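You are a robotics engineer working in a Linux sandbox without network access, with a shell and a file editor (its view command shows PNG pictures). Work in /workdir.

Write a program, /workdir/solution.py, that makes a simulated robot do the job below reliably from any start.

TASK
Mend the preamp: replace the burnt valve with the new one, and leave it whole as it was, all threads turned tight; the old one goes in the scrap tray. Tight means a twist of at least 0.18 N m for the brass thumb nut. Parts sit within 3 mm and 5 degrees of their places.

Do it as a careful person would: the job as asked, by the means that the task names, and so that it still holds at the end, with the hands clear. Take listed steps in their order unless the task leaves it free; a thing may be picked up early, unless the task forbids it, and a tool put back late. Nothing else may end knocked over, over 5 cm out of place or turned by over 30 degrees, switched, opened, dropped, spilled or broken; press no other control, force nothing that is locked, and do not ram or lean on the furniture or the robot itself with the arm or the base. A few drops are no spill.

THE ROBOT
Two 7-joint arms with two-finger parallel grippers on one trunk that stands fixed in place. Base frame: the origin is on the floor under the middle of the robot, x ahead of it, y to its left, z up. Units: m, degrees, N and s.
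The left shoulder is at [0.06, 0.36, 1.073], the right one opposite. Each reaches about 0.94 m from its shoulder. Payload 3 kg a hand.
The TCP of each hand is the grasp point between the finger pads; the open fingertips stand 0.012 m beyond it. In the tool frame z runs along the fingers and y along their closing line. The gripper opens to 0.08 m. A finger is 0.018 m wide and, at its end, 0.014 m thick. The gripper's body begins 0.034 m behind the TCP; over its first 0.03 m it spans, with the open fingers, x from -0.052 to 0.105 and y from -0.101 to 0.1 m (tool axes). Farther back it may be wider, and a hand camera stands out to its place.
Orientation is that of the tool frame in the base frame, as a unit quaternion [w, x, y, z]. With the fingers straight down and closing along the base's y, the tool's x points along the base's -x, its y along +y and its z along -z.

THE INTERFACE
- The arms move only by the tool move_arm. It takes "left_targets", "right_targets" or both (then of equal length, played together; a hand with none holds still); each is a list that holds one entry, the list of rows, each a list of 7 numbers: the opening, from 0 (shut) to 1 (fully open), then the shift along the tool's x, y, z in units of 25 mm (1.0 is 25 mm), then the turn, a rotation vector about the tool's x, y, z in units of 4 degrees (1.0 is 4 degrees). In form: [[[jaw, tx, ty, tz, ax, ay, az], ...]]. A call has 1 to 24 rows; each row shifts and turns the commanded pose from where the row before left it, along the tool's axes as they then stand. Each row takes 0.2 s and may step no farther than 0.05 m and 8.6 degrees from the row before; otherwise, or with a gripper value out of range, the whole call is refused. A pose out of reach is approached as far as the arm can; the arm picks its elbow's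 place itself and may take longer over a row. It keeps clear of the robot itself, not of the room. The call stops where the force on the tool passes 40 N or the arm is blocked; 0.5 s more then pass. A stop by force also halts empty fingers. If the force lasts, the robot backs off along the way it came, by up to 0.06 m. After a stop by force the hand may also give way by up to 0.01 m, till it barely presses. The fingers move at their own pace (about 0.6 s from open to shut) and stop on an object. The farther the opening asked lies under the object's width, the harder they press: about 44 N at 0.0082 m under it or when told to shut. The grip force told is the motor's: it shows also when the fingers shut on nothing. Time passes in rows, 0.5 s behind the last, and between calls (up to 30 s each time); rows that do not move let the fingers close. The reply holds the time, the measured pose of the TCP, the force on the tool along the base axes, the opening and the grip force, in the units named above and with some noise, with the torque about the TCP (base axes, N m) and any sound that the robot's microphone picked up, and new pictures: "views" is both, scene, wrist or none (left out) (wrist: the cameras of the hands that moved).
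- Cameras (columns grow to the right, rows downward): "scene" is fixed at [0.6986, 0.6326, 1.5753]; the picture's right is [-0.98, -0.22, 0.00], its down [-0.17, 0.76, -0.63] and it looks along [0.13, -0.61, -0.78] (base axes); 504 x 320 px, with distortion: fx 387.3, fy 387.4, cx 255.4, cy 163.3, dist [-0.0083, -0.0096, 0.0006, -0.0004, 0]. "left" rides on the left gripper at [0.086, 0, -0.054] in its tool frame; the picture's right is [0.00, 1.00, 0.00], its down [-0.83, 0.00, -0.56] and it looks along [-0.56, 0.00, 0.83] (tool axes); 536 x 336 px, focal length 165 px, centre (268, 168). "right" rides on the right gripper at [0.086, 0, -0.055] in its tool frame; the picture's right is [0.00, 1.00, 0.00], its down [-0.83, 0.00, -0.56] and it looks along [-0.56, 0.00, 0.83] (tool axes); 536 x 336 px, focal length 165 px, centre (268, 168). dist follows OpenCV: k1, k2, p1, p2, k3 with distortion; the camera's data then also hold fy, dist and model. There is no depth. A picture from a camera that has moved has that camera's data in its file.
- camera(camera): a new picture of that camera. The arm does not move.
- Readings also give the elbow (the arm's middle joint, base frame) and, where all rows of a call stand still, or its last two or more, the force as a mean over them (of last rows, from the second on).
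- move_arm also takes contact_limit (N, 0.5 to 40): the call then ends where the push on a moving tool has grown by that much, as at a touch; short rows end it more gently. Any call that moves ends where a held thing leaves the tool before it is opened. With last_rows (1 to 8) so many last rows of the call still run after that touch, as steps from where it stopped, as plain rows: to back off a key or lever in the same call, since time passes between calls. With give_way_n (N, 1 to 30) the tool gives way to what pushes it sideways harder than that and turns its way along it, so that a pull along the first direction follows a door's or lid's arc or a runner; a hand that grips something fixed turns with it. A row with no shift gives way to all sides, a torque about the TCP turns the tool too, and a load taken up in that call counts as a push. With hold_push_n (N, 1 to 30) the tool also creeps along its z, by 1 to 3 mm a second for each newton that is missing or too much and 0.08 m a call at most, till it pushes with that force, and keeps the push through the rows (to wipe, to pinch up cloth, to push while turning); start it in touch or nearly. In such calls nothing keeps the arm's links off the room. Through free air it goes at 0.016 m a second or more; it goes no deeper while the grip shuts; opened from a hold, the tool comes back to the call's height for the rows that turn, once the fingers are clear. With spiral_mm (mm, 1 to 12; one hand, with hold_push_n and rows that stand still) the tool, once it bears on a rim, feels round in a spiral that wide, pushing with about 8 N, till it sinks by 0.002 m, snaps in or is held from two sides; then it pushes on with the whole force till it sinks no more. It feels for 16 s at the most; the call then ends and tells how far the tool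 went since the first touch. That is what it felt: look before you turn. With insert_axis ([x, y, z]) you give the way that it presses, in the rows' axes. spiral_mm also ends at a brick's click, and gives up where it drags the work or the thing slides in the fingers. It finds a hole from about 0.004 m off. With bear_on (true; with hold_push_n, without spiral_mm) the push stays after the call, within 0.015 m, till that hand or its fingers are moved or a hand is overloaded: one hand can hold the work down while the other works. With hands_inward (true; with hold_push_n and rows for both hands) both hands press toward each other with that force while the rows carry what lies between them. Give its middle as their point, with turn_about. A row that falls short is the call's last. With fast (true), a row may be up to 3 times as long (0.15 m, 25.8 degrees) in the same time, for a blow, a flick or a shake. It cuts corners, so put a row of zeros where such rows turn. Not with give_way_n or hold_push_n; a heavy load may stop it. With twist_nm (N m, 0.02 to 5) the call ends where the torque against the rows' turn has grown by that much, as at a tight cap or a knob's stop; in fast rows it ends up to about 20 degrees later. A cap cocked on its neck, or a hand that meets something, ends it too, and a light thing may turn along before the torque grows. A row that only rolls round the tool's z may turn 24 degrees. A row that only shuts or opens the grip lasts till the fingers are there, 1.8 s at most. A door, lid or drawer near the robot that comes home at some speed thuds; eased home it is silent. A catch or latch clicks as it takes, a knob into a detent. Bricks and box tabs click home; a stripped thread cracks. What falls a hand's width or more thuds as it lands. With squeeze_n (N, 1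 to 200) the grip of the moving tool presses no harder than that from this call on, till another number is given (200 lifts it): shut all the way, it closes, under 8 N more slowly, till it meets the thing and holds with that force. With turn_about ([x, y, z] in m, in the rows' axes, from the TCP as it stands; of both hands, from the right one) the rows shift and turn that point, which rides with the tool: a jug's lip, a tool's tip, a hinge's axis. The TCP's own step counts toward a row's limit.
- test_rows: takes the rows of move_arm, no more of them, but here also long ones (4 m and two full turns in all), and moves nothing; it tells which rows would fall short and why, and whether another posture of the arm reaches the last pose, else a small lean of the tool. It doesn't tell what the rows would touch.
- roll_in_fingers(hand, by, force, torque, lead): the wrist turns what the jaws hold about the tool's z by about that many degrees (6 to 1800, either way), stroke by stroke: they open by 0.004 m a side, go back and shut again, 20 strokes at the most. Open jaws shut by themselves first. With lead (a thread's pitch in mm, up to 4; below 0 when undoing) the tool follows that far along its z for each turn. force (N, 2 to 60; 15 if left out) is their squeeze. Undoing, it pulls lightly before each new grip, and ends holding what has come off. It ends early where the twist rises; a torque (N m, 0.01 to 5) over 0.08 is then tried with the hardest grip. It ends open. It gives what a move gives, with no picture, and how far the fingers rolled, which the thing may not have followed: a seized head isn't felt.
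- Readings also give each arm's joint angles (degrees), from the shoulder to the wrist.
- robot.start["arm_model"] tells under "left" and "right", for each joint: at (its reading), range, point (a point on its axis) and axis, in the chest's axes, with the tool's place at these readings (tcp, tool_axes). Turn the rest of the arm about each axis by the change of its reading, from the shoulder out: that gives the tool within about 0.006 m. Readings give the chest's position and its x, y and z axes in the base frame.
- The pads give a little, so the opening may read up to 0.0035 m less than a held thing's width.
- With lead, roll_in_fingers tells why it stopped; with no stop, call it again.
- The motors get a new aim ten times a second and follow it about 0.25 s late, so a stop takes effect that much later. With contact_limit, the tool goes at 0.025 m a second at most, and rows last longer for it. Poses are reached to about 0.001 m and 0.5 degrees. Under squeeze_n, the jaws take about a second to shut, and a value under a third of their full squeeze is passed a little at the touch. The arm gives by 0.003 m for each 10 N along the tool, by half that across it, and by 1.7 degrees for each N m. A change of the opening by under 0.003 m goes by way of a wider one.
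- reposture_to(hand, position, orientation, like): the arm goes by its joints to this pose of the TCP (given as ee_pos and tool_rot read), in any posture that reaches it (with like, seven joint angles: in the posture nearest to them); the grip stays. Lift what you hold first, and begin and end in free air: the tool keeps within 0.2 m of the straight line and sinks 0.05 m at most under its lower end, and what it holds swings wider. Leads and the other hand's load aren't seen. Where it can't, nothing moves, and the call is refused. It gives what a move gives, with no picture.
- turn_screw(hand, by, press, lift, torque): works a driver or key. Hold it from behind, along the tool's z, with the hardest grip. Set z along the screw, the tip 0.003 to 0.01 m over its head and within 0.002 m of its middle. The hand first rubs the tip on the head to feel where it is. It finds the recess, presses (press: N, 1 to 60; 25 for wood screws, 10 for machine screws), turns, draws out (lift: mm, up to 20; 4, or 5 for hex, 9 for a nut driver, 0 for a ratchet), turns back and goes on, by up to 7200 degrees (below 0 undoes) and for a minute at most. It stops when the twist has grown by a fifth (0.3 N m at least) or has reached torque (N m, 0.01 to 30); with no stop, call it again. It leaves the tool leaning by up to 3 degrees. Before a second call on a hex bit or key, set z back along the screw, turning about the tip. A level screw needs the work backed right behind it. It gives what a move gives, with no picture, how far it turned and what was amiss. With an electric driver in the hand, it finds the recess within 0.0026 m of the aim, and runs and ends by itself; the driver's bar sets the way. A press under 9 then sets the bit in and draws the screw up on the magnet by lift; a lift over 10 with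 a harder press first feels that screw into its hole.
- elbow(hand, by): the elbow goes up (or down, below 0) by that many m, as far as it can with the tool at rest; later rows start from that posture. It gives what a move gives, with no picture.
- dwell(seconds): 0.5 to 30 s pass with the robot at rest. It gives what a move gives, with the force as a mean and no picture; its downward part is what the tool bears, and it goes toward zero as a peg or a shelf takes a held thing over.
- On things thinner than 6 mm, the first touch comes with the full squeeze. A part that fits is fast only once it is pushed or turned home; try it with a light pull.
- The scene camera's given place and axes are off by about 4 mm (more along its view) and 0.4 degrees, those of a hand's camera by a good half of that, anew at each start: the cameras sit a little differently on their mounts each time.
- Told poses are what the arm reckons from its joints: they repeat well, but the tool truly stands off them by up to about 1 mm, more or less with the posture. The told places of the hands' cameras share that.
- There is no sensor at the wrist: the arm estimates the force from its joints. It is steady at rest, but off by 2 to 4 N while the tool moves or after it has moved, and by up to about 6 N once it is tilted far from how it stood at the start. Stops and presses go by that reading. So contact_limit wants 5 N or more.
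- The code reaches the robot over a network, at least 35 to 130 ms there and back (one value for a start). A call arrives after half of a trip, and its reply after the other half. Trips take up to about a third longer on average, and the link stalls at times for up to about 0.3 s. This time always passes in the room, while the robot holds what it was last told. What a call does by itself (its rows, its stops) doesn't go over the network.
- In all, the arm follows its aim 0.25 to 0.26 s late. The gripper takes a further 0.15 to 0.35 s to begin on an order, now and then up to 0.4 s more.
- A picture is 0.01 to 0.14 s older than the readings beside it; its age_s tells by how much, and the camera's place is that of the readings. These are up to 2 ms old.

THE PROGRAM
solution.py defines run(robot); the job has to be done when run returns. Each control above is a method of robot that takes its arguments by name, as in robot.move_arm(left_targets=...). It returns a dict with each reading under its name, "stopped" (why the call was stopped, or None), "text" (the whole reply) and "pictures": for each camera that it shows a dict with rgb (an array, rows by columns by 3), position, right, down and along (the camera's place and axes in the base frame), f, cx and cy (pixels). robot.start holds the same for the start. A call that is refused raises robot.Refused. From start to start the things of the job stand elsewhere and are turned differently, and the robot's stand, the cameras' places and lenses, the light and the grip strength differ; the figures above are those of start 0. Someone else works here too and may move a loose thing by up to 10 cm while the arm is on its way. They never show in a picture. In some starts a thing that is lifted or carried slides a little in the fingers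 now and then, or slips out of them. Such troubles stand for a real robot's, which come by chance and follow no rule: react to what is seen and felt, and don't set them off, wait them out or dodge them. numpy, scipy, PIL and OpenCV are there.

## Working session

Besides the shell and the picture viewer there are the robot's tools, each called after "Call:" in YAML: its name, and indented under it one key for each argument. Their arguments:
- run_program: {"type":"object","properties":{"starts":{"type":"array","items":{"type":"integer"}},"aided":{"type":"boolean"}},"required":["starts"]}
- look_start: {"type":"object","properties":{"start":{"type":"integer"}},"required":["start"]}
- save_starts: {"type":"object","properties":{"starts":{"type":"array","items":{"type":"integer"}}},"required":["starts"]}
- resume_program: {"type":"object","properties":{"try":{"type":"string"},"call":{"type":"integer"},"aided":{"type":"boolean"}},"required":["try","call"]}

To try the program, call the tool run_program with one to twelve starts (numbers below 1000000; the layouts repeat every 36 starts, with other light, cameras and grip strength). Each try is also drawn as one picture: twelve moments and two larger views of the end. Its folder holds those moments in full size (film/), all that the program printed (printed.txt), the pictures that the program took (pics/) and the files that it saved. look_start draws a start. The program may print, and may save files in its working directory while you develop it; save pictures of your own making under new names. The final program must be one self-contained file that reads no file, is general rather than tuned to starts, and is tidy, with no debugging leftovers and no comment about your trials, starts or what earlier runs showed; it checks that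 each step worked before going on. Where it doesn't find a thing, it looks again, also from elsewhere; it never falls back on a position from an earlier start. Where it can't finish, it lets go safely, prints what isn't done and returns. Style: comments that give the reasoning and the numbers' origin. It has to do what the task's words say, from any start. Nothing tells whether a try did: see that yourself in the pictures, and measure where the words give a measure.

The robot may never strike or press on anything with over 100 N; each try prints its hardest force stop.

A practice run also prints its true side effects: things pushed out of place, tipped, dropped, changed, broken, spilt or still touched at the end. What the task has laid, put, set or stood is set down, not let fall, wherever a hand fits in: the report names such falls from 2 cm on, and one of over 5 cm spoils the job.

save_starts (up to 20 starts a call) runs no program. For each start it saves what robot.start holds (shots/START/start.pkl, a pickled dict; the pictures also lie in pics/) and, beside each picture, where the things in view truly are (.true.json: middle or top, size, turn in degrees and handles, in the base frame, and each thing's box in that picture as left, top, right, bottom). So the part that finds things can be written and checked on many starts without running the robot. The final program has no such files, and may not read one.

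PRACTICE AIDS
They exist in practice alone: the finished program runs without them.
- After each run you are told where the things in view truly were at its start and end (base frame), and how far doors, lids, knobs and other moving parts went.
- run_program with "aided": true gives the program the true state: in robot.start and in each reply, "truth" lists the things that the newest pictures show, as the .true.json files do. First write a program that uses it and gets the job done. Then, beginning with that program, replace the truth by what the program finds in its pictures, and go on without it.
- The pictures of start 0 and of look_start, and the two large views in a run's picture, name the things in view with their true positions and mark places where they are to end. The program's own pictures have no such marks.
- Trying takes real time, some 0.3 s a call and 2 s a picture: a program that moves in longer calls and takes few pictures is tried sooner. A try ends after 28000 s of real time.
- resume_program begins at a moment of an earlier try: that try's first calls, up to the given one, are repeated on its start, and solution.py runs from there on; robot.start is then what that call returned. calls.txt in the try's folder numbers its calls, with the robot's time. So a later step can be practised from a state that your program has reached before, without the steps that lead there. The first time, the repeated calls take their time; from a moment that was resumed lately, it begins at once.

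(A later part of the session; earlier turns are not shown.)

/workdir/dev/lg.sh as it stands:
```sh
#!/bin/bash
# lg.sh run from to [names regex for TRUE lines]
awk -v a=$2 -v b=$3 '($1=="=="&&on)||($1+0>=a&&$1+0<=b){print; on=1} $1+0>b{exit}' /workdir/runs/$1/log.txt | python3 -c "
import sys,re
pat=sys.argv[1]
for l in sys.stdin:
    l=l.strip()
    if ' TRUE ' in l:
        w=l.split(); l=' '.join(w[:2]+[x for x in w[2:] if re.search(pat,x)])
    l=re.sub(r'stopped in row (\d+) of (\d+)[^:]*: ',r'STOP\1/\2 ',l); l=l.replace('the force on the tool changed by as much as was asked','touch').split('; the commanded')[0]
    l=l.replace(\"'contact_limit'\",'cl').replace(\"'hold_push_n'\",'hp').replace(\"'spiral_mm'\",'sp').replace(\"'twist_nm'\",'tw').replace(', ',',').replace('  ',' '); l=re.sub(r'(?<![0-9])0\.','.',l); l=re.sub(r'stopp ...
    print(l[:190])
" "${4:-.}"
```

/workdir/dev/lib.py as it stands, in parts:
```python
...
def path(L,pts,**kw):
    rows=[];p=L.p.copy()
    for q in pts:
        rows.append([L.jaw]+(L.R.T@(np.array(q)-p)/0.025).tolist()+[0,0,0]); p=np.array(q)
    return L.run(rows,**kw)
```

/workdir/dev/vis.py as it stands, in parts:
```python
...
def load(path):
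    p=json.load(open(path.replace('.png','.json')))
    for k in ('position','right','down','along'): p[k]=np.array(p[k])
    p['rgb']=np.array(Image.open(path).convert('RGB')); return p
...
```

```bash
cd /workdir && dev/lg.sh 023_start14 118 130 nut | tail -n 6; tail -n 7 runs/023_start14/log.txt | cut -c1-200; for s in 14 19 20; do grep -o "g0.02[0-9]*/[0-9]*" runs/023_start$s/log.txt | cut -d/ -f2 | sort -n | uniq -c | sort -rn | head -1; done
cat > dev/slides.py <<'EOF'
import sys,pickle,glob; sys.path.insert(0,'/workdir/dev'); from vt import *
def shots(run):
    out=[]
    with open(f'/workdir/runs/{run}/shots.pkl','rb') as f:
        while True:
            try: out.append(pickle.load(f))
            except EOFError: return out
if __name__=='__main__':
  G={'brass thumb nut':.010,'valve cage':.009,'valve shield can':0,'new valve':.004,'burnt valve':.004}
  for d in sorted(glob.glob(f'/workdir/runs/{sys.argv[1]}_*')):
    r=d.split('/')[-1]; o=[]
    for s in shots(r):
        if s['held']:
            t=[t for t in s['truth'] if t['name']==s['held']]
            if not t: o.append(s['held'][-3:]+'?'); continue
            t=min(t,key=lambda t:np.linalg.norm(t['centre']-s['tcp'])); e=s['axes'].T@(t['centre']-s['tcp']+[0,0,G[s['held']]])*1000
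            o.append(f"{s['held'][-3:]}({e[0]:.0f},{e[1]:.0f},{e[2]:.0f})t{t['tilt']}")
    print(r[4:],' '.join(o[:8]))
EOF
python dev/slides.py 021
```

```text
119 t492 l n14 [.7948 .0497 .8028] y105.3 g.0234/39 F[-4.1,.0,1.3] Tz-.16
120 t498 l n14 [.7948 .0492 .8029] y105.3 g.0234/39 F[-6.8,2.2,1.1] Tz-.27
121 t504 l n14 [.7953 .0492 .8033] y105.1 g.0234/38 F[-4.8,-.2,2.7] Tz-.3
122 t507 l n10 {cl: 6} [.7957 .049 .8125] y105.0 g.0234/39 F[.0,-.4,.7] Tz-.34
123 t508 l n2 [.7958 .0488 .8785] y105.0 g.0234/39 F[.4,.0,-1.0] Tz-.23
124 t512 l n15 [.6198 .3759 .8811] y-.5 g.0/30 F[.5,-1.9,2.0] Tz-.21 STOP15 the held thing left the tool
  118 t485 l n14  [0.7948 0.0494 0.8031] y105.2 g0.0234/39 F[-5.5, 2.4, 0.5] Tz-0.21  
  119 t492 l n14  [0.7948 0.0497 0.8028] y105.3 g0.0234/39 F[-4.1, 0.0, 1.3] Tz-0.16  
  120 t498 l n14  [0.7948 0.0492 0.8029] y105.3 g0.0234/39 F[-6.8, 2.2, 1.1] Tz-0.27  
  121 t504 l n14  [0.7953 0.0492 0.8033] y105.1 g0.0234/38 F[-4.8, -0.2, 2.7] Tz-0.3  
  122 t507 l n10 {'contact_limit': 6} [0.7957 0.049  0.8125] y105.0 g0.0234/39 F[0.0, -0.4, 0.7] Tz-0.34  
  123 t508 l n2  [0.7958 0.0488 0.8785] y105.0 g0.0234/39 F[0.4, 0.0, -1.0] Tz-0.23  
  124 t512 l n15  [0.6198 0.3759 0.8811] y-0.5 g0.0/30 F[0.5, -1.9, 2.0] Tz-0.21 stopped in row 15 (left hand): the held thing left the tool; the commanded pose is now the measured one thud
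     70 39
     55 37
     61 35
start14 lve(-1,1,1)t0 lve(-2,-1,1)t1 can(1,0,-1)t0 age(0,-0,-4)t0 nut(1,-1,0)t0 nut(2,-1,-1)t0 nut(2,-1,-1)t0 nut(2,0,-1)t0
start17 lve(-1,-1,-1)t0 lve(-1,-1,0)t0 can(-1,-2,-2)t0 age(2,-0,-2)t0 nut(-0,-1,-1)t0
start18 lve(-1,-1,-0)t0 lve(0,-2,0)t1 can(1,-1,-0)t1 age(2,-2,-2)t0 nut(0,-1,1)t0 nut(-0,-2,-1)t1
start19 lve(-1,-0,-0)t0 lve(-1,0,-0)t1 can(-0,-0,-1)t0 age(2,-0,-2)t0 nut(-1,0,-1)t0 nut(-0,-0,-1)t0 nut(-1,0,-1)t0 nut(-1,0,1)t0
start20 lve(0,-1,1)t0 lve(-1,-0,-1)t0 can(0,-0,-1)t0 age(0,0,-0)t0 nut(1,-1,0)t0 nut(1,0,1)t0 nut(0,-0,-0)t1 nut(0,0,-0)t0
start22 lve(-0,-1,-1)t0 lve(-1,-1,1)t0 can(1,-2,-0)t0 age(-1,-1,-4)t0 nut(-0,-1,1)t0 nut(-2,-2,1)t0
start3 lve(-1,-0,0)t0 lve(1,-0,1)t0 can(0,-1,0)t0 age(-0,-1,1)t0 nut(0,-1,-1)t0 nut(-1,-0,0)t0
start33 
```

```bash
cd /workdir; wc -l src/*.py dev/*.py; cat src/a_base.py src/b_view.py
```

```text
   45 src/a_base.py
  164 src/b_view.py
  104 src/c_arm.py
   68 src/d_things.py
  341 src/e_job.py
    4 src/f_run.py
   29 dev/cal1.py
    8 dev/cal2.py
   38 dev/cal3.py
    9 dev/cal4.py
   11 dev/crop.py
   15 dev/e1.py
   18 dev/e10.py
   14 dev/e11.py
   18 dev/e12.py
   15 dev/e13.py
   15 dev/e14.py
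   15 dev/e15.py
   24 dev/e16.py
   19 dev/e17.py
   11 dev/e18.py
   33 dev/e2.py
   13 dev/e3.py
   25 dev/e4.py
   46 dev/e5.py
   36 dev/e6.py
   40 dev/e7.py
   15 dev/e8.py
   17 dev/e9.py
   32 dev/fake.py
   14 dev/g2.py
   16 dev/g3.py
   20 dev/g4.py
   36 dev/geo.py
   21 dev/kin.py
   47 dev/lib.py
   82 dev/lib2.py
   11 dev/mont.py
   18 dev/slides.py
   21 dev/vis.py
   30 dev/vt.py
   45 dev/w_log.py
   14 dev/w_truth.py
   12 dev/x1.py
   10 dev/x2.py
 1639 total
import cv2
import numpy as np
from scipy.ndimage import map_coordinates
from scipy.optimize import least_squares
from scipy.spatial.transform import Rotation

UP = np.array([0.0, 0.0, 1.0])
TABLE = 0.72
DECK = 0.776


def spin(yaw):
    """Rotation about the vertical by yaw degrees."""
    c, s = np.cos(np.radians(yaw)), np.sin(np.radians(yaw))
    return np.array([[c, -s, 0.0], [s, c, 0.0], [0.0, 0.0, 1.0]])


def wrap(angle, period=360.0):
    return (angle + period / 2) % period - period / 2


def bearing(vector):
    return np.degrees(np.arctan2(vector[..., 1], vector[..., 0]))


def at_height(point, z):
    return np.array([point[0], point[1], z])


def apart(a, b):
    """Distance between two points as seen from above."""
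    return float(np.hypot(a[0] - b[0], a[1] - b[1]))


class Place:
    """Where a thing stands: the middle of its foot and its yaw. Its own x points to its back, its y to its left."""

    def __init__(self, point, yaw=0.0):
        self.point, self.yaw = np.array(point, float), float(yaw)

    def to_base(self, local):
        return np.asarray(local, float) @ spin(self.yaw).T + self.point

    def to_local(self, points):
        return (np.asarray(points, float) - self.point) @ spin(self.yaw)


class View:
    """A hand camera's picture, as colour maps relative to the grey table, and its geometry."""

    def __init__(self, picture, last_row, mount_error):
        self.picture, self.last_row = picture, last_row
        self.correct(mount_error)
        rgb = cv2.GaussianBlur(picture['rgb'].astype(np.float32), (0, 0), 0.6)
        x, y = np.meshgrid(np.arange(0.56, 1.0, 0.005), np.arange(-0.45, 0.65, 0.005))
        table = np.stack([x.ravel(), y.ravel(), np.full(x.size, TABLE)], 1)
        table = table[self.sees(table)]
        found = np.stack([self.sample(rgb[..., k], table) for k in range(3)], 1) + 1
        tints = np.diff(np.log(found))
        plain = np.ones(len(found), bool)
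        for tolerance in (0.2, 0.1, 0.06):
            plain = np.abs(tints - np.median(tints[plain], 0)).max(1) < tolerance
        red, green, blue = np.moveaxis(rgb / np.median(found[plain], 0), -1, 0)
        warm, yellow = red - green, green - blue
        self.maps = {
            'red': np.maximum(warm - np.maximum(yellow, 0), 0) / 0.3,
            'orange': np.maximum(np.minimum(warm, 2 * yellow), 0) / 0.5,
            'brass': np.maximum(yellow, 0) / 0.25,
            'green': np.maximum(-warm, 0) / 0.12,
            'dark': (1 - (red + green + blue) / 3) / 0.5,
        }

    def correct(self, mount_error):
        given = np.array([self.picture[axis] for axis in ('right', 'down', 'along')], float)
        self.origin = np.array(self.picture['position'], float) + mount_error[:3] @ given
        self.axes = cv2.Rodrigues(np.array(mount_error[3:], float))[0] @ given

    def project(self, points):
        ahead = (points - self.origin) @ self.axes.T
        centre = np.array([self.picture['cx'], self.picture['cy']]) - 0.5
        return centre + self.picture['f'] * ahead[..., :2] / np.maximum(ahead[..., 2:], 1e-3)

    def sees(self, points):
        pixel = self.project(points)
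        return (pixel.min(-1) > 2) & (pixel[..., 0] < self.picture['rgb'].shape[1] - 3) & (pixel[..., 1] < self.last_row)

    def sample(self, image, points):
        return self.read(image, self.project(points))

    @staticmethod
    def read(image, pixels):
        return map_coordinates(image, [pixels[..., 1], pixels[..., 0]], order=1, mode='nearest')


class Rim:
    """Points along an edge of a thing (in its own frame), with the way in which a colour map rises across it."""

    def __init__(self, colour, points, rising):
        self.colour, self.points = colour, np.asarray(points, float)
        self.rising = np.broadcast_to(np.asarray(rising, float), self.points.shape)


def circle(colour, radius, z, inward=True, arc=(0, 360), count=24):
    angle = np.radians(np.linspace(*arc, count, endpoint=False) + (arc[1] - arc[0]) / count / 2)
    out = np.stack([np.cos(angle), np.sin(angle), 0 * angle], 1)
    return Rim(colour, radius * out + z * UP, -out if inward else out)


def line(colour, start, end, rising, count=12):
    return Rim(colour, np.linspace(start, end, count + 2)[1:-1], rising)


def rectangle(colour, front, back, right, left, z, count=12):
    return [line(colour, (front, right, z), (front, left, z), (1, 0, 0), count),
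            line(colour, (back, right, z), (back, left, z), (-1, 0, 0), count),
            line(colour, (front, right, z), (back, right, z), (0, 1, 0), count),
            line(colour, (front, left, z), (back, left, z), (0, -1, 0), count)]


def scan(view, rims, centre, reach, yaws, step):
    """Rough search on a grid: the places where the colours change most as the rims say, best first."""
    ticks = np.arange(-int(reach / step), int(reach / step) + 1) * step
    grid = centre + np.array([(x, y, 0) for x in ticks for y in ticks])
    grid = grid[view.sees(grid)]
    if not len(grid):
        return []
    options = [np.full(len(grid), yaw) for yaw in yaws] if yaws is not None else [bearing(grid - view.origin)]
    scores = []
    for yaw in options:
        turn = Rotation.from_rotvec(np.radians(yaw)[:, None] * UP).as_matrix().transpose(0, 2, 1)
        steps = []
        for rim in rims:
            high, low = (grid[:, None] + (rim.points + side * step * rim.rising) @ turn for side in (1, -1))
            rise = view.sample(view.maps[rim.colour], high) - view.sample(view.maps[rim.colour], low)
            steps.append(np.clip(rise, -0.7, 0.7) * view.sees(low))
        scores.append(np.concatenate(steps, 1).mean(1))
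    best, score = np.argmax(scores, 0), np.max(scores, 0)
    places = []
    for _ in range(3):
        i = score.argmax()
        places.append(Place(grid[i], options[best[i]][i]))
        score = np.where(np.linalg.norm(grid - grid[i], axis=1) < 0.015, -1, score)
    return places


def trace(view, rims, place, span):
    """Seeks each rim point's edge within span pixels. Gives the points, their edges' pixels and normals, and how many were in view."""
    offsets = np.arange(-span - 1.5, span + 1.6, 0.25)
    found, in_view = [], 0
    for rim in rims:
        points = place.to_base(rim.points)
        pixel = view.project(points)
        across = view.project(place.to_base(rim.points + 0.001 * rim.rising)) - pixel
        along = np.gradient(pixel, axis=0)
        normal = along[:, ::-1] * [1, -1] / (np.linalg.norm(along, axis=1)[:, None] + 1e-9)
        normal *= np.sign((normal * across).sum(1))[:, None]
        profile = view.read(view.maps[rim.colour], pixel[:, None] + offsets[:, None] * normal[:, None])
        rise = profile[:, 12:] - profile[:, :-12]
        slope = profile[:, 9:-3] - profile[:, 3:-9]
        peak = slope.argmax(1)
        seen = view.sees(points)
        good = seen & (rise[np.arange(len(peak)), peak] > 0.3) & (peak > 0) & (peak < slope.shape[1] - 1)
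        found.append(np.hstack([rim.points, pixel + offsets[6 + peak][:, None] * normal, normal])[good])
        in_view += seen.sum()
    return np.vstack(found), in_view


def misses(view, place, edges):
    """Distances in pixels between the rim points of a thing at this place and the edges traced for them."""
    return ((view.project(place.to_base(edges[:, :3])) - edges[:, 3:5]) * edges[:, 5:]).sum(1)


def refine(view, rims, place, turns):
    """Fits the place to the picture's edges. Gives it with the share of the rim points that lie on an edge."""
    for span in (5, 3, 2):
        edges, in_view = trace(view, rims, place, span)
        if len(edges) < 10:
            return place, 0.0

        def moved(change, start=place):
            return Place(start.point + [change[0] / 1000, change[1] / 1000, 0], start.yaw + turns * change[2])

        fit = least_squares(lambda change: np.append(misses(view, moved(change), edges), 0.02 * change),
                            np.zeros(3), loss='cauchy', f_scale=0.7)
        place = moved(fit.x)
    total = sum(len(rim.points) for rim in rims)
    return place, (np.abs(misses(view, place, edges)) < 1.2).sum() / max(in_view, 0.7 * total)


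def calibrate(views, rims, place):
    """Finds how the camera truly sits on the hand: only then do its views of one thing from all sides agree."""
    usual = np.array([0.002] * 3 + [np.radians(0.25)] * 3)

    def apply(guess):
        for view in views:
            view.correct(guess[:6] * usual)
        return Place(place.point + [guess[6] / 1000, guess[7] / 1000, 0], place.yaw + guess[8])

    def errors(guess, edges):
        moved = apply(guess)
        return np.concatenate([misses(view, moved, seen) for view, seen in zip(views, edges)] + [0.5 * guess[:6]])

    best = np.zeros(9)
    for span in (6, 3, 2):
        found = apply(best)
        edges = [trace(view, rims, found, span)[0] for view in views]
        fit = least_squares(errors, best, args=(edges,), loss='cauchy', f_scale=0.5)
        best = fit.x
    return best[:6] * usual, apply(best), np.median(np.abs(fit.fun))
```

```bash
cd /workdir; cat src/c_arm.py src/d_things.py
```

```text
class Setback(Exception):
    """A step did not work; it can be tried again."""


def tool_axes(yaw, lean):
    """Fingers down, the hand's camera looking along yaw; lean swings the fingertips that way too."""
    return spin(yaw) @ Rotation.from_euler('y', -lean, degrees=True).as_matrix() @ np.diag([-1.0, 1.0, -1.0])


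def plate(x0, x1, y0, y1, z):
    xs, ys = (np.linspace(a, b, int(abs(b - a) / 0.012) + 2) for a, b in ((x0, x1), (y0, y1)))
    return np.array([(x, y, z) for x in xs for y in ys])


class Arm:
    """One arm. Rows are steps from the pose last commanded, so that pose is kept here beside the measured one."""

    def __init__(self, robot, side, lean, rest):
        self.robot, self.side, self.lean, self.rest = robot, side, lean, np.array(rest)
        self.shoulder = np.array([0.06, 0.36 if side == 'left' else -0.36, 1.073])
        self.mount_error = np.zeros(6)
        self.sounds = []
        self.held, self.held_yaw = None, 0.0
        self.yaw = 0.0
        self.read(robot.start)
        self.jaw = min(self.gap, 0.08)
        self.adopt_measured()

    def read(self, reply):
        key = self.side + '_'
        w, x, y, z = reply[key + 'tool_rot']
        self.position, self.axes = np.array(reply[key + 'ee_pos']), Rotation.from_quat([x, y, z, w]).as_matrix()
        self.gap, self.wrist = reply[key + 'finger_gap'], reply[key + 'joint angles'][6]
        self.stopped = reply.get('stopped') or ''
        self.sounds += [sound for sound in ('pop', 'snap', 'crack', 'thud') if sound in str(reply.get('heard'))]

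    def adopt_measured(self):
        self.aim, self.aim_axes = self.position.copy(), self.axes
        self.yaw += wrap(bearing(self.axes[:, 1]) - 90 - self.yaw)

    def reaches(self, point, yaw):
        return np.linalg.norm(point - 0.21 * tool_axes(yaw, self.lean)[:, 2] - self.shoulder) < 0.79

    def underside(self, jaw):
        """Points on the underside of the hand and of its load, from the TCP, with the hand at yaw 0."""
        hand = [plate(-0.02, 0.02, -0.103, 0.103, -0.034), plate(-0.052, -0.029, -0.021, 0.021, -0.045),
                plate(0.064, 0.106, -0.021, 0.021, -0.038)]
        for side in (1, -1):
            hand += [plate(-0.009, 0.009, side * jaw / 2, side * (jaw / 2 + 0.015), 0.012),
                     plate(-0.011, 0.011, side * jaw / 2, side * (jaw / 2 + 0.027), -0.007)]
        points = [np.vstack(hand) @ tool_axes(0, self.lean).T]
        if self.held:
            points += [plate(*block[:4], 0.005 - self.held.grip) @ spin(self.held_yaw).T for block in self.held.blocks]
        return np.vstack(points)

    def play(self, way, **options):
        """Goes through (jaw, point, yaw) waypoints, a row each. Tells whether a stop ended that early."""
        for first in range(0, len(way), 24):
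            rows, start = [], self.aim
            for jaw, point, yaw in way[first:first + 24]:
                axes = tool_axes(yaw, self.lean)
                shift = self.aim_axes.T @ (point - self.aim) / 0.025
                turn = np.degrees(Rotation.from_matrix(self.aim_axes.T @ axes).as_rotvec()) / 4
                rows.append(np.round([jaw / 0.08, *shift, *turn], 9).tolist())
                self.jaw, self.aim, self.aim_axes, self.yaw = jaw, np.array(point), axes, yaw
            self.read(self.robot.move_arm(**{self.side + '_targets': [rows]}, **options))
            if "on the row's line" in self.stopped:
                course = self.aim - start
                self.aim = start + course * ((self.position - start) @ course) / (course @ course + 1e-12)
            elif self.stopped or 'hold_push_n' in options or np.linalg.norm(self.position - self.aim) > 0.008:
                self.adopt_measured()
            if self.held and self.gap < self.held.width - 0.008:
                part, self.held = self.held, None
                part.stand(Place(at_height(self.position, TABLE), self.yaw + self.held_yaw))
                raise Setback(f'the {part.name} slipped out of the fingers')
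            if self.stopped:
                return True
        return False

    def move(self, point=None, yaw=None, jaw=None, step=0.035, turn=7.0, **options):
        """A straight move, in rows of at most step m and turn degrees; what is left out stays as it is."""
        point = self.aim if point is None else np.asarray(point, float)
        yaw, jaw = self.yaw if yaw is None else yaw, self.jaw if jaw is None else jaw
        rows = max(np.linalg.norm(point - self.aim) / step, abs(yaw - self.yaw) / turn)
        shares = np.linspace(0, 1, max(1, int(np.ceil(rows - 1e-6))) + 1)[1:]
        return self.play([(jaw, self.aim + s * (point - self.aim), self.yaw + s * (yaw - self.yaw)) for s in shares],
                         **options)

    def move_to_height(self, z, **options):
        return self.move(at_height(self.aim, z), **options)

    def touch_down(self, lowest):
        return self.move_to_height(lowest, step=0.002, contact_limit=5)

    def press(self, force, **options):
        self.play([(self.jaw, self.aim, self.yaw)] * 2, hold_push_n=force, **options)

    def look(self):
        picture = self.robot.camera(camera=self.side)['pictures'][self.side]
        view = View(picture, picture['rgb'].shape[0], self.mount_error)
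        view.last_row = view.project(self.position + self.axes @ [0.011, 0, 0.014])[1]
        return view


class Thing:
    """Something on the table. blocks are (front, back, right, left, top) boxes in its own frame."""

    def __init__(self, name, blocks, rims, period=None):
        self.name, self.blocks, self.rims, self.period = name, blocks, rims, period
        self.spot = self.holder = self.seat = None

    @property
    def place(self):
        return Place(self.holder.place.to_base(self.seat), self.holder.place.yaw) if self.holder else self.spot

    def stand(self, place):
        self.spot, self.holder = place, None

    def sit(self, holder, seat):
        self.holder, self.seat = holder, np.array(seat, float)


class Part(Thing):
    """A thing to be gripped: width between the pads, TCP height over its foot, and its place on the preamp."""

    def __init__(self, name, blocks, rims, width, grip, home, lip, push, parking, period=None):
        super().__init__(name, blocks, rims, period)
        self.width, self.grip, self.home, self.lip, self.push = width, grip, np.array(home, float), lip, push
        self.parking = parking
        self.opening = min(width + 0.026, 0.08)


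def square(half, top):
    return -half, half, -half, half, top


DECK_RIMS = rectangle('red', -0.0412, 0.108, -0.145, 0.105, 0, 30)


def make_preamp():
    return Thing('preamp', [(-0.058, 0.108, -0.145, 0.105, 0), (0.044, 0.099, -0.136, -0.066, 0.058),
                            (0.064, 0.092, 0.058, 0.086, 0.046), (-0.018, 0.018, -0.07, 0.07, 0.013)], DECK_RIMS, 360)


def make_spare_tray():
    return Thing('spare valve tray', [square(0.05, 0.012), square(0.021, 0.019)], [], 90)


def make_scrap_tray():
    walls = [(-0.05, -0.045, -0.065, 0.065, 0.028), (0.045, 0.05, -0.065, 0.065, 0.028),
             (-0.05, 0.05, -0.065, -0.06, 0.028), (-0.05, 0.05, 0.06, 0.065, 0.028)]
    return Thing('scrap tray', walls, [], 180)


def make_nut(side):
    return Part('brass thumb nut', [square(0.013, 0.016)], [], 0.024, 0.018, (0, side * 0.066, 0.009), 0.004, 5,
                (0.62, 0.3 - side * 0.035))


def make_cage():
    return Part('valve cage', [square(0.027, 0.07), (-0.014, 0.014, -0.082, 0.082, 0.003)], [], 0.054, 0.044,
                (0, 0, 0), 0.013, 6, (0.62, 0.13), 180)


def make_can():
    return Part('valve shield can', [square(0.017, 0.058)], [], 0.033, 0.029, (0, 0, 0.002), 0.011, 8, (0.67, 0.44))


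def make_valve(name):
    return Part(name, [square(0.011, 0.05)], [], 0.021, 0.029, (0, 0, 0.002), 0.011, 13, (0.62, -0.06))
```

```bash
cd /workdir; cat src/e_job.py src/f_run.py
```

```text
class Job:
    def __init__(self, robot):
        self.left = Arm(robot, 'left', 0, (0.58, 0.42, 1.0))
        self.right = Arm(robot, 'right', 0, (0.52, -0.4, 1.02))
        self.preamp, self.spare_tray, self.scrap_tray = make_preamp(), make_spare_tray(), make_scrap_tray()
        self.nuts, self.cage, self.can = [make_nut(1), make_nut(-1)], make_cage(), make_can()
        self.burnt, self.new = make_valve('burnt valve'), make_valve('new valve')
        self.things = [self.preamp, self.spare_tray, self.scrap_tray, *self.nuts, self.cage, self.can, self.burnt,
                       self.new]

    # ---- Moving among the things ----

    def floor(self, arm, points, yaws, jaw, margin, skip=None):
        """For each pose, the lowest TCP height that keeps hand and load over everything within margin of them."""
        under = arm.underside(jaw)
        turned = np.stack([under @ spin(yaw).T for yaw in yaws]) + np.asarray(points)[:, None]
        floor = np.full(len(turned), TABLE - under[:, 2].min())
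        for thing in self.things:
            if thing.place is None or thing in (skip, arm.held):
                continue
            x, y, _ = np.moveaxis(thing.place.to_local(turned), -1, 0)
            for front, back, right, left, top in thing.blocks:
                near = (x > front - margin) & (x < back + margin) & (y > right - margin) & (y < left + margin)
                floor = np.maximum(floor, np.where(near, thing.place.point[2] + top - under[:, 2], 0).max(1))
        return floor

    def travel(self, arm, point, yaw, jaw=None):
        """Up, across and down, no higher than need be; it ends over point if something would be in the way there."""
        jaw = arm.jaw if jaw is None else jaw
        floor = self.floor(arm, np.linspace(arm.aim, point, 40), np.linspace(arm.yaw, yaw, 40), max(jaw, arm.jaw),
                           0.02) + 0.02
        end = at_height(point, max(point[2], floor[-1]))
        legs = [(at_height(arm.aim, max(floor.max(), arm.aim[2])), arm.yaw, arm.jaw),
                (at_height(end, max(floor.max(), end[2])), yaw, jaw), (end, yaw, jaw)]
        for leg in legs:
            if np.linalg.norm(leg[0] - arm.aim) > 1e-4 or leg[1:] != (arm.yaw, arm.jaw):
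                if arm.move(*leg):
                    raise Setback(f'the {arm.side} hand met something on its way')

    def roomy_pose(self, arm, poses, jaw, skip=None):
        """The first of these (point, yaw) poses that has room for the hand; less room will do only if none has more."""
        poses = [pose for pose in poses if arm.reaches(*pose)]
        if poses:
            points, yaws = map(np.array, zip(*poses))
            for margin in (0.025, 0.015, 0.008, 0.003):
                free = self.floor(arm, points, yaws, jaw, margin, skip) < points[:, 2] - 0.002
                if free.any():
                    return poses[free.argmax()]
        raise Setback(f'there is no room for the {arm.side} hand')

    def rest(self, arm):
        self.travel(arm, arm.rest, 0)

    # ---- Finding the things ----

    def sight(self, arm, thing, view):
        raise NotImplementedError

    def search(self, arm, thing):
        """Looks for a thing from one lookout after another, the nearest to its last known place first."""
        lookouts = [np.array([x, y, 0.96]) for x in (0.62, 0.74) for y in np.arange(-0.3, 0.61, 0.15)]
        if thing.place:
            lookouts.sort(key=lambda point: apart(point, thing.place.point))
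        for point in lookouts:
            if arm.reaches(point, 0):
                self.travel(arm, point, 0)
                if self.sight(arm, thing, arm.look()):
                    return
        raise Setback(f'the {thing.name} was not found')

    def locate(self, arm, thing, viewpoint):
        """Looks at a thing from close by, again and again until it stands where it was last seen."""
        for _ in range(5):
            before = thing.place
            self.travel(arm, *viewpoint())
            if not self.sight(arm, thing, arm.look()):
                self.search(arm, thing)
            elif apart(before.point, thing.place.point) < 0.01 and abs(before.yaw - thing.place.yaw) < 5:
                return
        raise Setback(f'the {thing.name} does not keep its place')

    def locate_preamp(self, jaw=None):
        self.locate(self.left, self.preamp, lambda: (at_height(self.preamp.place.point, 0.9), self.preamp.place.yaw, jaw))

    def survey(self):
        arm = self.left
        self.right.move(self.right.rest, 0)
        for self.right.lean in (7.5, 15):
            self.right.move()
        arm.move((0.68, 0.13, 1.0), 0, 0.08)
        view = arm.look()
        for thing in [thing for thing in self.things[:3] if not self.sight(arm, thing, view)]:
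            self.search(arm, thing)
        for part in (*self.nuts, self.cage, self.can, self.burnt):
            part.sit(self.preamp, part.home)
        self.new.sit(self.spare_tray, (0, 0, 0.005))
        self.locate_preamp()
        place, views = self.preamp.place, [arm.look()]
        for turn in (60, 0, -90, -150):
            arm.move(at_height(place.point, 0.94), place.yaw + turn)
            views.append(arm.look())
        mount_error, place, miss = calibrate(views, DECK_RIMS, place)
        if miss > 0.5:
            raise Setback('the views of the preamp do not agree')
        arm.mount_error = mount_error

    # ---- Picking up and setting down ----

    def grasp_pose(self, arm, part):
        place = part.place
        if part.holder is self.preamp or part.period:
            yaws = [place.yaw]
        else:
            yaws = sorted(range(-60, 91, 10), key=abs)
        point = place.point + part.grip * UP
        if part.holder is self.preamp:
            return point, yaws[0]
        return self.roomy_pose(arm, [(point, yaw) for yaw in yaws], part.opening, part)

    def pick(self, arm, part):
        def viewpoint():
            point, yaw = self.grasp_pose(arm, part)
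            return point + 0.07 * UP, yaw, part.opening

        if part.holder is self.preamp:
            self.locate_preamp(part.opening)
        else:
            self.locate(arm, part.holder or part, viewpoint)
        point, yaw = self.grasp_pose(arm, part)
        self.travel(arm, point, yaw, part.opening)
        if arm.move(point, step=0.005, contact_limit=8):
            raise Setback(f'the fingers met something on the way to the {part.name}')
        arm.move(jaw=0)
        if abs(arm.gap - part.width) > 0.004:
            arm.move(jaw=part.opening)
            raise Setback(f'the fingers missed the {part.name}')
        arm.held, arm.held_yaw = part, part.place.yaw - yaw
        if arm.move(point + 0.02 * UP, step=0.003):
            raise Setback(f'the {part.name} is stuck')
        part.stand(None)

    def release(self, arm):
        part, arm.held = arm.held, None
        part.stand(Place(arm.position - part.grip * UP, arm.yaw + arm.held_yaw))
        arm.move(jaw=part.opening)

    def set_down(self, arm, point, yaw):
        part = arm.held
        self.travel(arm, point, yaw)
        arm.move(point + 0.012 * UP, step=0.02)
        if not arm.touch_down(point[2] - 0.012):
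            raise Setback(f'the {part.name} found nothing to stand on')
        self.release(arm)
        part.spot.point[2] = point[2] - part.grip

    def park(self, arm):
        """Stands the held part on a free patch of the table, near to where it is least in the way."""
        part = arm.held
        spots = [np.array([x, y, TABLE + part.grip]) for x in np.arange(0.62, 0.75, 0.025)
                 for y in np.arange(-0.2, 0.6, 0.025)]
        spots.sort(key=lambda spot: apart(spot, part.parking))
        self.set_down(arm, *self.roomy_pose(arm, [(spot, 0) for spot in spots], part.opening))

    def take_off(self, part):
        if part.holder:
            self.pick(self.left, part)
            self.park(self.left)

    def scrap(self):
        arm, part, tray = self.right, self.burnt, self.scrap_tray

        def pose():
            shifts = sorted(((x, y, 0.004 + part.grip) for x in (-0.025, 0, 0.025) for y in (-0.03, -0.015, 0, 0.015, 0.03)),
                            key=np.linalg.norm)
            return self.roomy_pose(arm, [(tray.place.to_base(shift), yaw) for shift in shifts
                                         for yaw in sorted(range(-60, 91, 15), key=abs)], part.opening)

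        self.rest(self.left)
        self.pick(arm, part)
        self.locate(arm, tray, lambda: (tray.place.point + [-0.04, 0, 0.14], 0))
        self.set_down(arm, *pose())
        part.sit(tray, tray.place.to_local(part.place.point))
        self.rest(arm)

    # ---- Fitting ----

    def lower_onto_seat(self, part, yaw, feel_round):
        """Brings the held part down on its seat, feeling for it if it lands on the lip. Tells how high it then stands."""
        arm = self.left
        seat = self.preamp.place.to_base(part.home) + part.grip * UP
        self.travel(arm, seat, yaw)
        arm.move(seat + (part.lip + 0.008) * UP, step=0.005, contact_limit=8) or arm.touch_down(seat[2] - 0.008)
        if feel_round or arm.position[2] - seat[2] > 0.55 * part.lip:
            arm.press(part.push, spiral_mm=4.5)
        else:
            arm.press(part.push)
        return arm.position[2] - seat[2]

    def fit(self, part):
        arm = self.left
        self.pick(arm, part)
        for attempt in range(2):
            self.locate_preamp()
            arm.sounds.clear()
            height = self.lower_onto_seat(part, self.preamp.place.yaw - arm.held_yaw, attempt > 0)
            if abs(height) < 0.5 * part.lip and (part is self.cage or arm.sounds[-1:] == ['snap']):
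                self.release(arm)
                part.sit(self.preamp, part.home)
                return
            arm.move(arm.aim + 0.016 * UP, step=0.003)
        raise Setback(f'the {part.name} does not go home')

    # ---- The nuts ----

    def window(self, nut):
        """The yaws between which the hand can turn a nut without meeting the cage."""
        middle = self.preamp.place.yaw - 90 * np.sign(nut.home[1])
        return middle - 30, min(middle + 30, HIGHEST_YAW)

    def turn(self, nut, begin, end, degrees):
        """Turns a nut by strokes from one yaw to the other; the hand stands at the latter and ends there, shut."""
        arm = self.left
        yaws = np.linspace(begin, end, int(np.ceil(abs(end - begin) / 21)) + 1)
        stroke = [(0.031, arm.aim, yaw) for yaw in yaws[::-1]] + [(0, arm.aim, yaw) for yaw in (*yaws, end)]
        for _ in range(int(np.ceil(degrees / (2 * abs(end - begin))))):
            if arm.play(stroke * 2) or abs(arm.gap - nut.width) > 0.004:
                raise Setback('the fingers lost the nut')

    def lifts_off(self):
        """Pulls lightly on the gripped nut. If it holds, the hand comes back."""
        arm, point = self.left, self.left.aim
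        if not arm.move(point + 0.01 * UP, step=0.001, contact_limit=6):
            return True
        arm.move(point, step=0.002)
        return False

    def grip_nut(self, nut, undoing):
        arm = self.left
        self.locate_preamp(0.036)
        low, high = self.window(nut)
        point = nut.place.point + nut.grip * UP
        self.travel(arm, point, low if undoing else high)
        if arm.move(point, step=0.005, contact_limit=8):
            raise Setback('the fingers met something on the way to a nut')
        arm.move(jaw=0)
        return low, high

    def unscrew(self, nut):
        arm = self.left
        if not nut.holder:
            return
        low, high = self.grip_nut(nut, True)
        arm.move(yaw=high, turn=4)
        self.turn(nut, low, high, THREAD)
        for _ in range(6):
            if self.lifts_off():
                break
            self.turn(nut, low, high, 200)
        else:
            raise Setback('a nut does not come off')
        arm.held, arm.held_yaw = nut, 0.0
        nut.stand(None)
        self.park(arm)

    def screw_on(self, nut):
        arm = self.left
        self.pick(arm, nut)
        for attempt in range(3):
            self.locate_preamp()
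            low, high = self.window(nut)
            if self.lower_onto_seat(nut, high, attempt > 0) < 0.5 * nut.lip + 0.002 * attempt:
                arm.move(yaw=low, turn=6)
                if not self.lifts_off():
                    break
        else:
            raise Setback('a nut does not take its thread')
        arm.held = None
        nut.sit(self.preamp, nut.home)
        self.turn(nut, high, low, THREAD - 240)

        def stroke(twist):
            arm.move(jaw=0.031)
            arm.move(yaw=high)
            arm.move(jaw=0)
            return arm.move(yaw=low, turn=4, twist_nm=twist)

        if not any(stroke(0.35) for _ in range(int(720 / (high - low)))):
            raise Setback('a nut does not get tight')
        for _ in range(4):
            stroke(0.55)
        arm.move(jaw=0.036)

    # ---- The whole job ----

    def steps(self):
        first, second = self.nuts
        return [('find the preamp and the trays', self.survey),
                ('take off the left nut', lambda: self.unscrew(first)),
                ('take off the right nut', lambda: self.unscrew(second)),
                ('take off the cage', lambda: self.take_off(self.cage)),
                ('take off the shield can', lambda: self.take_off(self.can)),
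                ('pull the burnt valve', lambda: self.take_off(self.burnt)),
                ('put the burnt valve in the scrap tray', self.scrap),
                ('fit the new valve', lambda: self.fit(self.new)),
                ('fit the shield can', lambda: self.fit(self.can)),
                ('fit the cage', lambda: self.fit(self.cage)),
                ('screw on the left nut', lambda: self.screw_on(first)),
                ('screw on the right nut', lambda: self.screw_on(second))]

    def recover(self):
        """Empties the hands: a held part is stood on the table, so that the next try grips it anew."""
        for arm in (self.right, self.left):
            if arm.held:
                self.park(arm)
            elif arm.jaw == 0:
                arm.move(jaw=arm.gap + 0.008)
        self.rest(self.right)

    def attempt(self, name, step):
        for again in range(4):
            try:
                if again:
                    self.recover()
                step()
                return True
            except Setback as setback:
                print(f'{name}: {setback}')
        return False

    def do(self):
        steps = self.steps()
        while steps and self.attempt(*steps[0]):
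            steps.pop(0)
        self.attempt('clear the hands', lambda: (self.recover(), self.rest(self.left)))
        print('Not done: ' + '; '.join(name for name, _ in steps) if steps else 'The preamp is mended.')


THREAD = 2160
HIGHEST_YAW = 105


def run(robot):
    Job(robot).do()
```

```bash
cd /workdir; cat dev/mk.sh dev/w_log.py dev/w_truth.py dev/lg.sh dev/slides.py dev/vt.py dev/mont.py; ls runs | tail -30; nproc
```

```text
#!/bin/bash
cd /workdir; cat src/a_base.py src/b_view.py src/c_arm.py src/d_things.py src/e_job.py "$@" > solution.py; python -m pyflakes solution.py 2>/dev/null; python -c "import ast;ast.parse(open('solution.py').read())"; wc -l solution.py


import pickle
np.set_printoptions(suppress=True, linewidth=200, precision=4)
LOG = open('log.txt', 'w')
def log(*a): print(*a, file=LOG, flush=True)
def brief(truth, names=None):
    return ' '.join(f"{t['name'].split()[-2][:5]}{t['name'].split()[-1][:5]}{t.get('centre', t.get('top'))}y{t.get('yaw')}t{t.get('tilt')}".replace(', ', ',') if ' ' in t['name'] else f"{t['name']}{t['centre']}y{t['yaw']}t{t['tilt']}".replace(', ', ',') for t in truth if 'knob' not in t['name'] and (not names or t['name'] in names))
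class Spy:
    def __init__(s, robot): s.r, s.start, s.Refused, s.n, s.t, s.truth = robot, robot.start, robot.Refused, 0, 0, None
    def move_arm(s, **kw):
        r = s.r.move_arm(**kw); s.n += 1; s.t = r['t']; k = 'left_' if 'left_targets' in kw else 'right_'
        w, x, y, z = r[k + 'tool_rot']; R = Rotation.from_quat([x, y, z, w]).as_matrix()
        log(f"  {s.n} t{r['t']:.0f} {k[0]} n{len(kw[k + 'targets'][0])}", {a: b for a, b in kw.items() if 'targets' not in a} or '', np.array(r[k + 'ee_pos']), f"y{wrap(bearing(R[:, 1]) - 90):.1f} g{r[k + 'finger_gap']}/{r[k + 'gripper_force']:.0f} F{r[k + 'force']} Tz{r[k + 'torque'][2]}", (r['stopped'] or '')[:110], r.get('heard') or '')
        return r
    def camera(s, **kw):
        r = s.r.camera(**kw); s.n += 1; s.truth = r.get('truth')
        if s.truth: log(f'  {s.n} TRUE', brief(s.truth))
        return r
    def __getattr__(s, name):
        def call(**kw):
            s.n += 1; r = getattr(s.r, name)(**kw); log(f'  {s.n} {name}', kw, r.get('stopped')); return r
        return call
def true_place(thing, truth):
    found = [t for t in truth or [] if t['name'] == thing.name]
    if not found: return None
    t = min(found, key=lambda t: apart(t.get('centre', t.get('top')), thing.place.point)) if thing.place else found[0]
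    c, yaw = np.array(t.get('centre', t.get('top'))), t['yaw'] + 90
    if thing.name == 'preamp': return Place(at_height(c - spin(yaw) @ [0.033, -0.02, 0], DECK), wrap(yaw))
    if thing.period and thing.place: yaw = thing.place.yaw + wrap(yaw - thing.place.yaw, thing.period)
    elif thing.place: yaw = thing.place.yaw
    if t.get('tilt', 0) > 10: log('TILTED', t)
    return Place(at_height(c, TABLE), wrap(yaw))
SHOTS = []
class Logged(Job):
    def __init__(s, robot):
        s.spy = Spy(robot); super().__init__(s.spy)
    def attempt(s, name, step):
        log('==', name, s.spy.n, s.spy.t); return super().attempt(name, step)
    def recover(s):
        log('== recover'); s.left.look(); super().recover()
    def keep(s, arm, thing, view):
        with open('shots.pkl', 'ab') as f:
            pickle.dump(dict(n=s.spy.n, picture=view.picture, last_row=view.last_row, mount=arm.mount_error, name=thing.name, truth=s.spy.truth, side=arm.side, held=arm.held and arm.held.name, tcp=arm.position, axes=arm.axes, jaw=arm.gap,
                             prior=thing.place and (thing.place.point, thing.place.yaw)), f)
class Aided(Logged):
    def sight(s, arm, thing, view):
        s.keep(arm, thing, view)
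        place = true_place(thing, s.spy.truth)
        if place:
            if thing.place and apart(place.point, thing.place.point) > 0.005: print(f'MOVED {thing.name} {thing.place.point} -> {place.point} t{s.spy.t}')
            thing.stand(place)
        return place is not None
    def release(s, arm):
        part = arm.held; super().release(arm); s.keep(arm, part, arm.look())
def run(robot):
    job = Aided(robot)
    try: job.do()
    finally: job.left.look(); job.spy.camera(camera='scene'); print('t', job.spy.t, 'calls', job.spy.n)
#!/bin/bash
# lg.sh run from to [names regex for TRUE lines]
awk -v a=$2 -v b=$3 '($1=="=="&&on)||($1+0>=a&&$1+0<=b){print; on=1} $1+0>b{exit}' /workdir/runs/$1/log.txt | python3 -c "
import sys,re
pat=sys.argv[1]
for l in sys.stdin:
    l=l.strip()
    if ' TRUE ' in l:
        w=l.split(); l=' '.join(w[:2]+[x for x in w[2:] if re.search(pat,x)])
    l=re.sub(r'stopped in row (\d+) of (\d+)[^:]*: ',r'STOP\1/\2 ',l); l=l.replace('the force on the tool changed by as much as was asked','touch').split('; the commanded')[0]
    l=l.replace(\"'contact_limit'\",'cl').replace(\"'hold_push_n'\",'hp').replace(\"'spiral_mm'\",'sp').replace(\"'twist_nm'\",'tw').replace(', ',',').replace('  ',' '); l=re.sub(r'(?<![0-9])0\.','.',l); l=re.sub(r'stopped in row (\d+) .(left|right) hand.: ',r'STOP\1 ',l)
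    print(l[:190])
" "${4:-.}"
import sys,pickle,glob; sys.path.insert(0,'/workdir/dev'); from vt import *
def shots(run):
    out=[]
    with open(f'/workdir/runs/{run}/shots.pkl','rb') as f:
        while True:
            try: out.append(pickle.load(f))
            except EOFError: return out
if __name__=='__main__':
  G={'brass thumb nut':.010,'valve cage':.009,'valve shield can':0,'new valve':.004,'burnt valve':.004}
  for d in sorted(glob.glob(f'/workdir/runs/{sys.argv[1]}_*')):
    r=d.split('/')[-1]; o=[]
    for s in shots(r):
        if s['held']:
            t=[t for t in s['truth'] if t['name']==s['held']]
            if not t: o.append(s['held'][-3:]+'?'); continue
            t=min(t,key=lambda t:np.linalg.norm(t['centre']-s['tcp'])); e=s['axes'].T@(t['centre']-s['tcp']+[0,0,G[s['held']]])*1000
            o.append(f"{s['held'][-3:]}({e[0]:.0f},{e[1]:.0f},{e[2]:.0f})t{t['tilt']}")
    print(r[4:],' '.join(o[:8]))
import sys,json,glob,time,pickle
sys.path.insert(0,'/workdir/dev')
from PIL import Image
import numpy as np
np.set_printoptions(suppress=True,linewidth=200,precision=4)
def loadpic(path):
    p=json.load(open(path.replace('.png','.json'))); p['rgb']=np.array(Image.open(path).convert('RGB')); return p
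def truth0(s):
    T={}
    for c in ['scene','left','right']:
        for t in json.load(open(f'/workdir/shots/{s%36}/pics/000_{c}.true.json'))['things']:
            k=t['name']
            if k=='brass thumb nut': T.setdefault('nuts',{})[tuple(t['centre'])]=t
            else: T.setdefault(k,t)
    return T
def draw(view,items,scale=3,box=None):
    import cv2
    im=cv2.resize(view.picture['rgb'],None,fx=scale,fy=scale,interpolation=cv2.INTER_CUBIC)
    allp=[]
    for rims,place in items:
        for r in rims:
            for u in view.project(place.to_base(r.points)):
                allp.append(u); cv2.circle(im,(int((u[0]+.5)*scale*16-8),int((u[1]+.5)*scale*16-8)),16,(0,255,255),-1,cv2.LINE_AA,4)
    if box:
        c=(np.array(allp).min(0)+np.array(allp).max(0))/2*scale; im=np.array(Image.fromarray(im).crop((int(c[0]-box[0]/2),int(c[1]-box[1]/2),int(c[0]+box[0]/2),int(c[1]+box[1]/2))))
    return im[::-1,::-1]
def sheet(ims,cols,out='/workdir/m0.png'):
    h=max(i.shape[0] for i in ims); w=max(i.shape[1] for i in ims); M=np.zeros((h*((len(ims)+cols-1)//cols),w*cols,3),np.uint8)
    for k,i in enumerate(ims): M[k//cols*h:k//cols*h+i.shape[0],k%cols*w:k%cols*w+i.shape[1]]=i
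    Image.fromarray(M).save(out)
import sys
from PIL import Image
import numpy as np
# mont.py out cols scale rot files...
out,cols,scale,rot=sys.argv[1],int(sys.argv[2]),float(sys.argv[3]),int(sys.argv[4])
ims=[Image.open(f).convert('RGB') for f in sys.argv[5:]]
ims=[i.rotate(rot,expand=True).resize((int(i.width*scale),int(i.height*scale)),Image.LANCZOS) for i in ims]
w=max(i.width for i in ims);h=max(i.height for i in ims)
M=Image.new('RGB',(w*cols,h*((len(ims)+cols-1)//cols)))
for k,i in enumerate(ims): M.paste(i,(k%cols*w,k//cols*h))
M.save(out)
014_start0
015_start0
016_start0
017_start0
018_start1
018_start2
018_start3
018_start4
018_start5
018_start6
018_start7
018_start8
019_start0
020_start0
020_start12
020_start13
020_start15
020_start16
021_start14
021_start17
021_start18
021_start19
021_start20
021_start22
021_start3
021_start33
022_start3
023_start14
023_start19
023_start20
2
```

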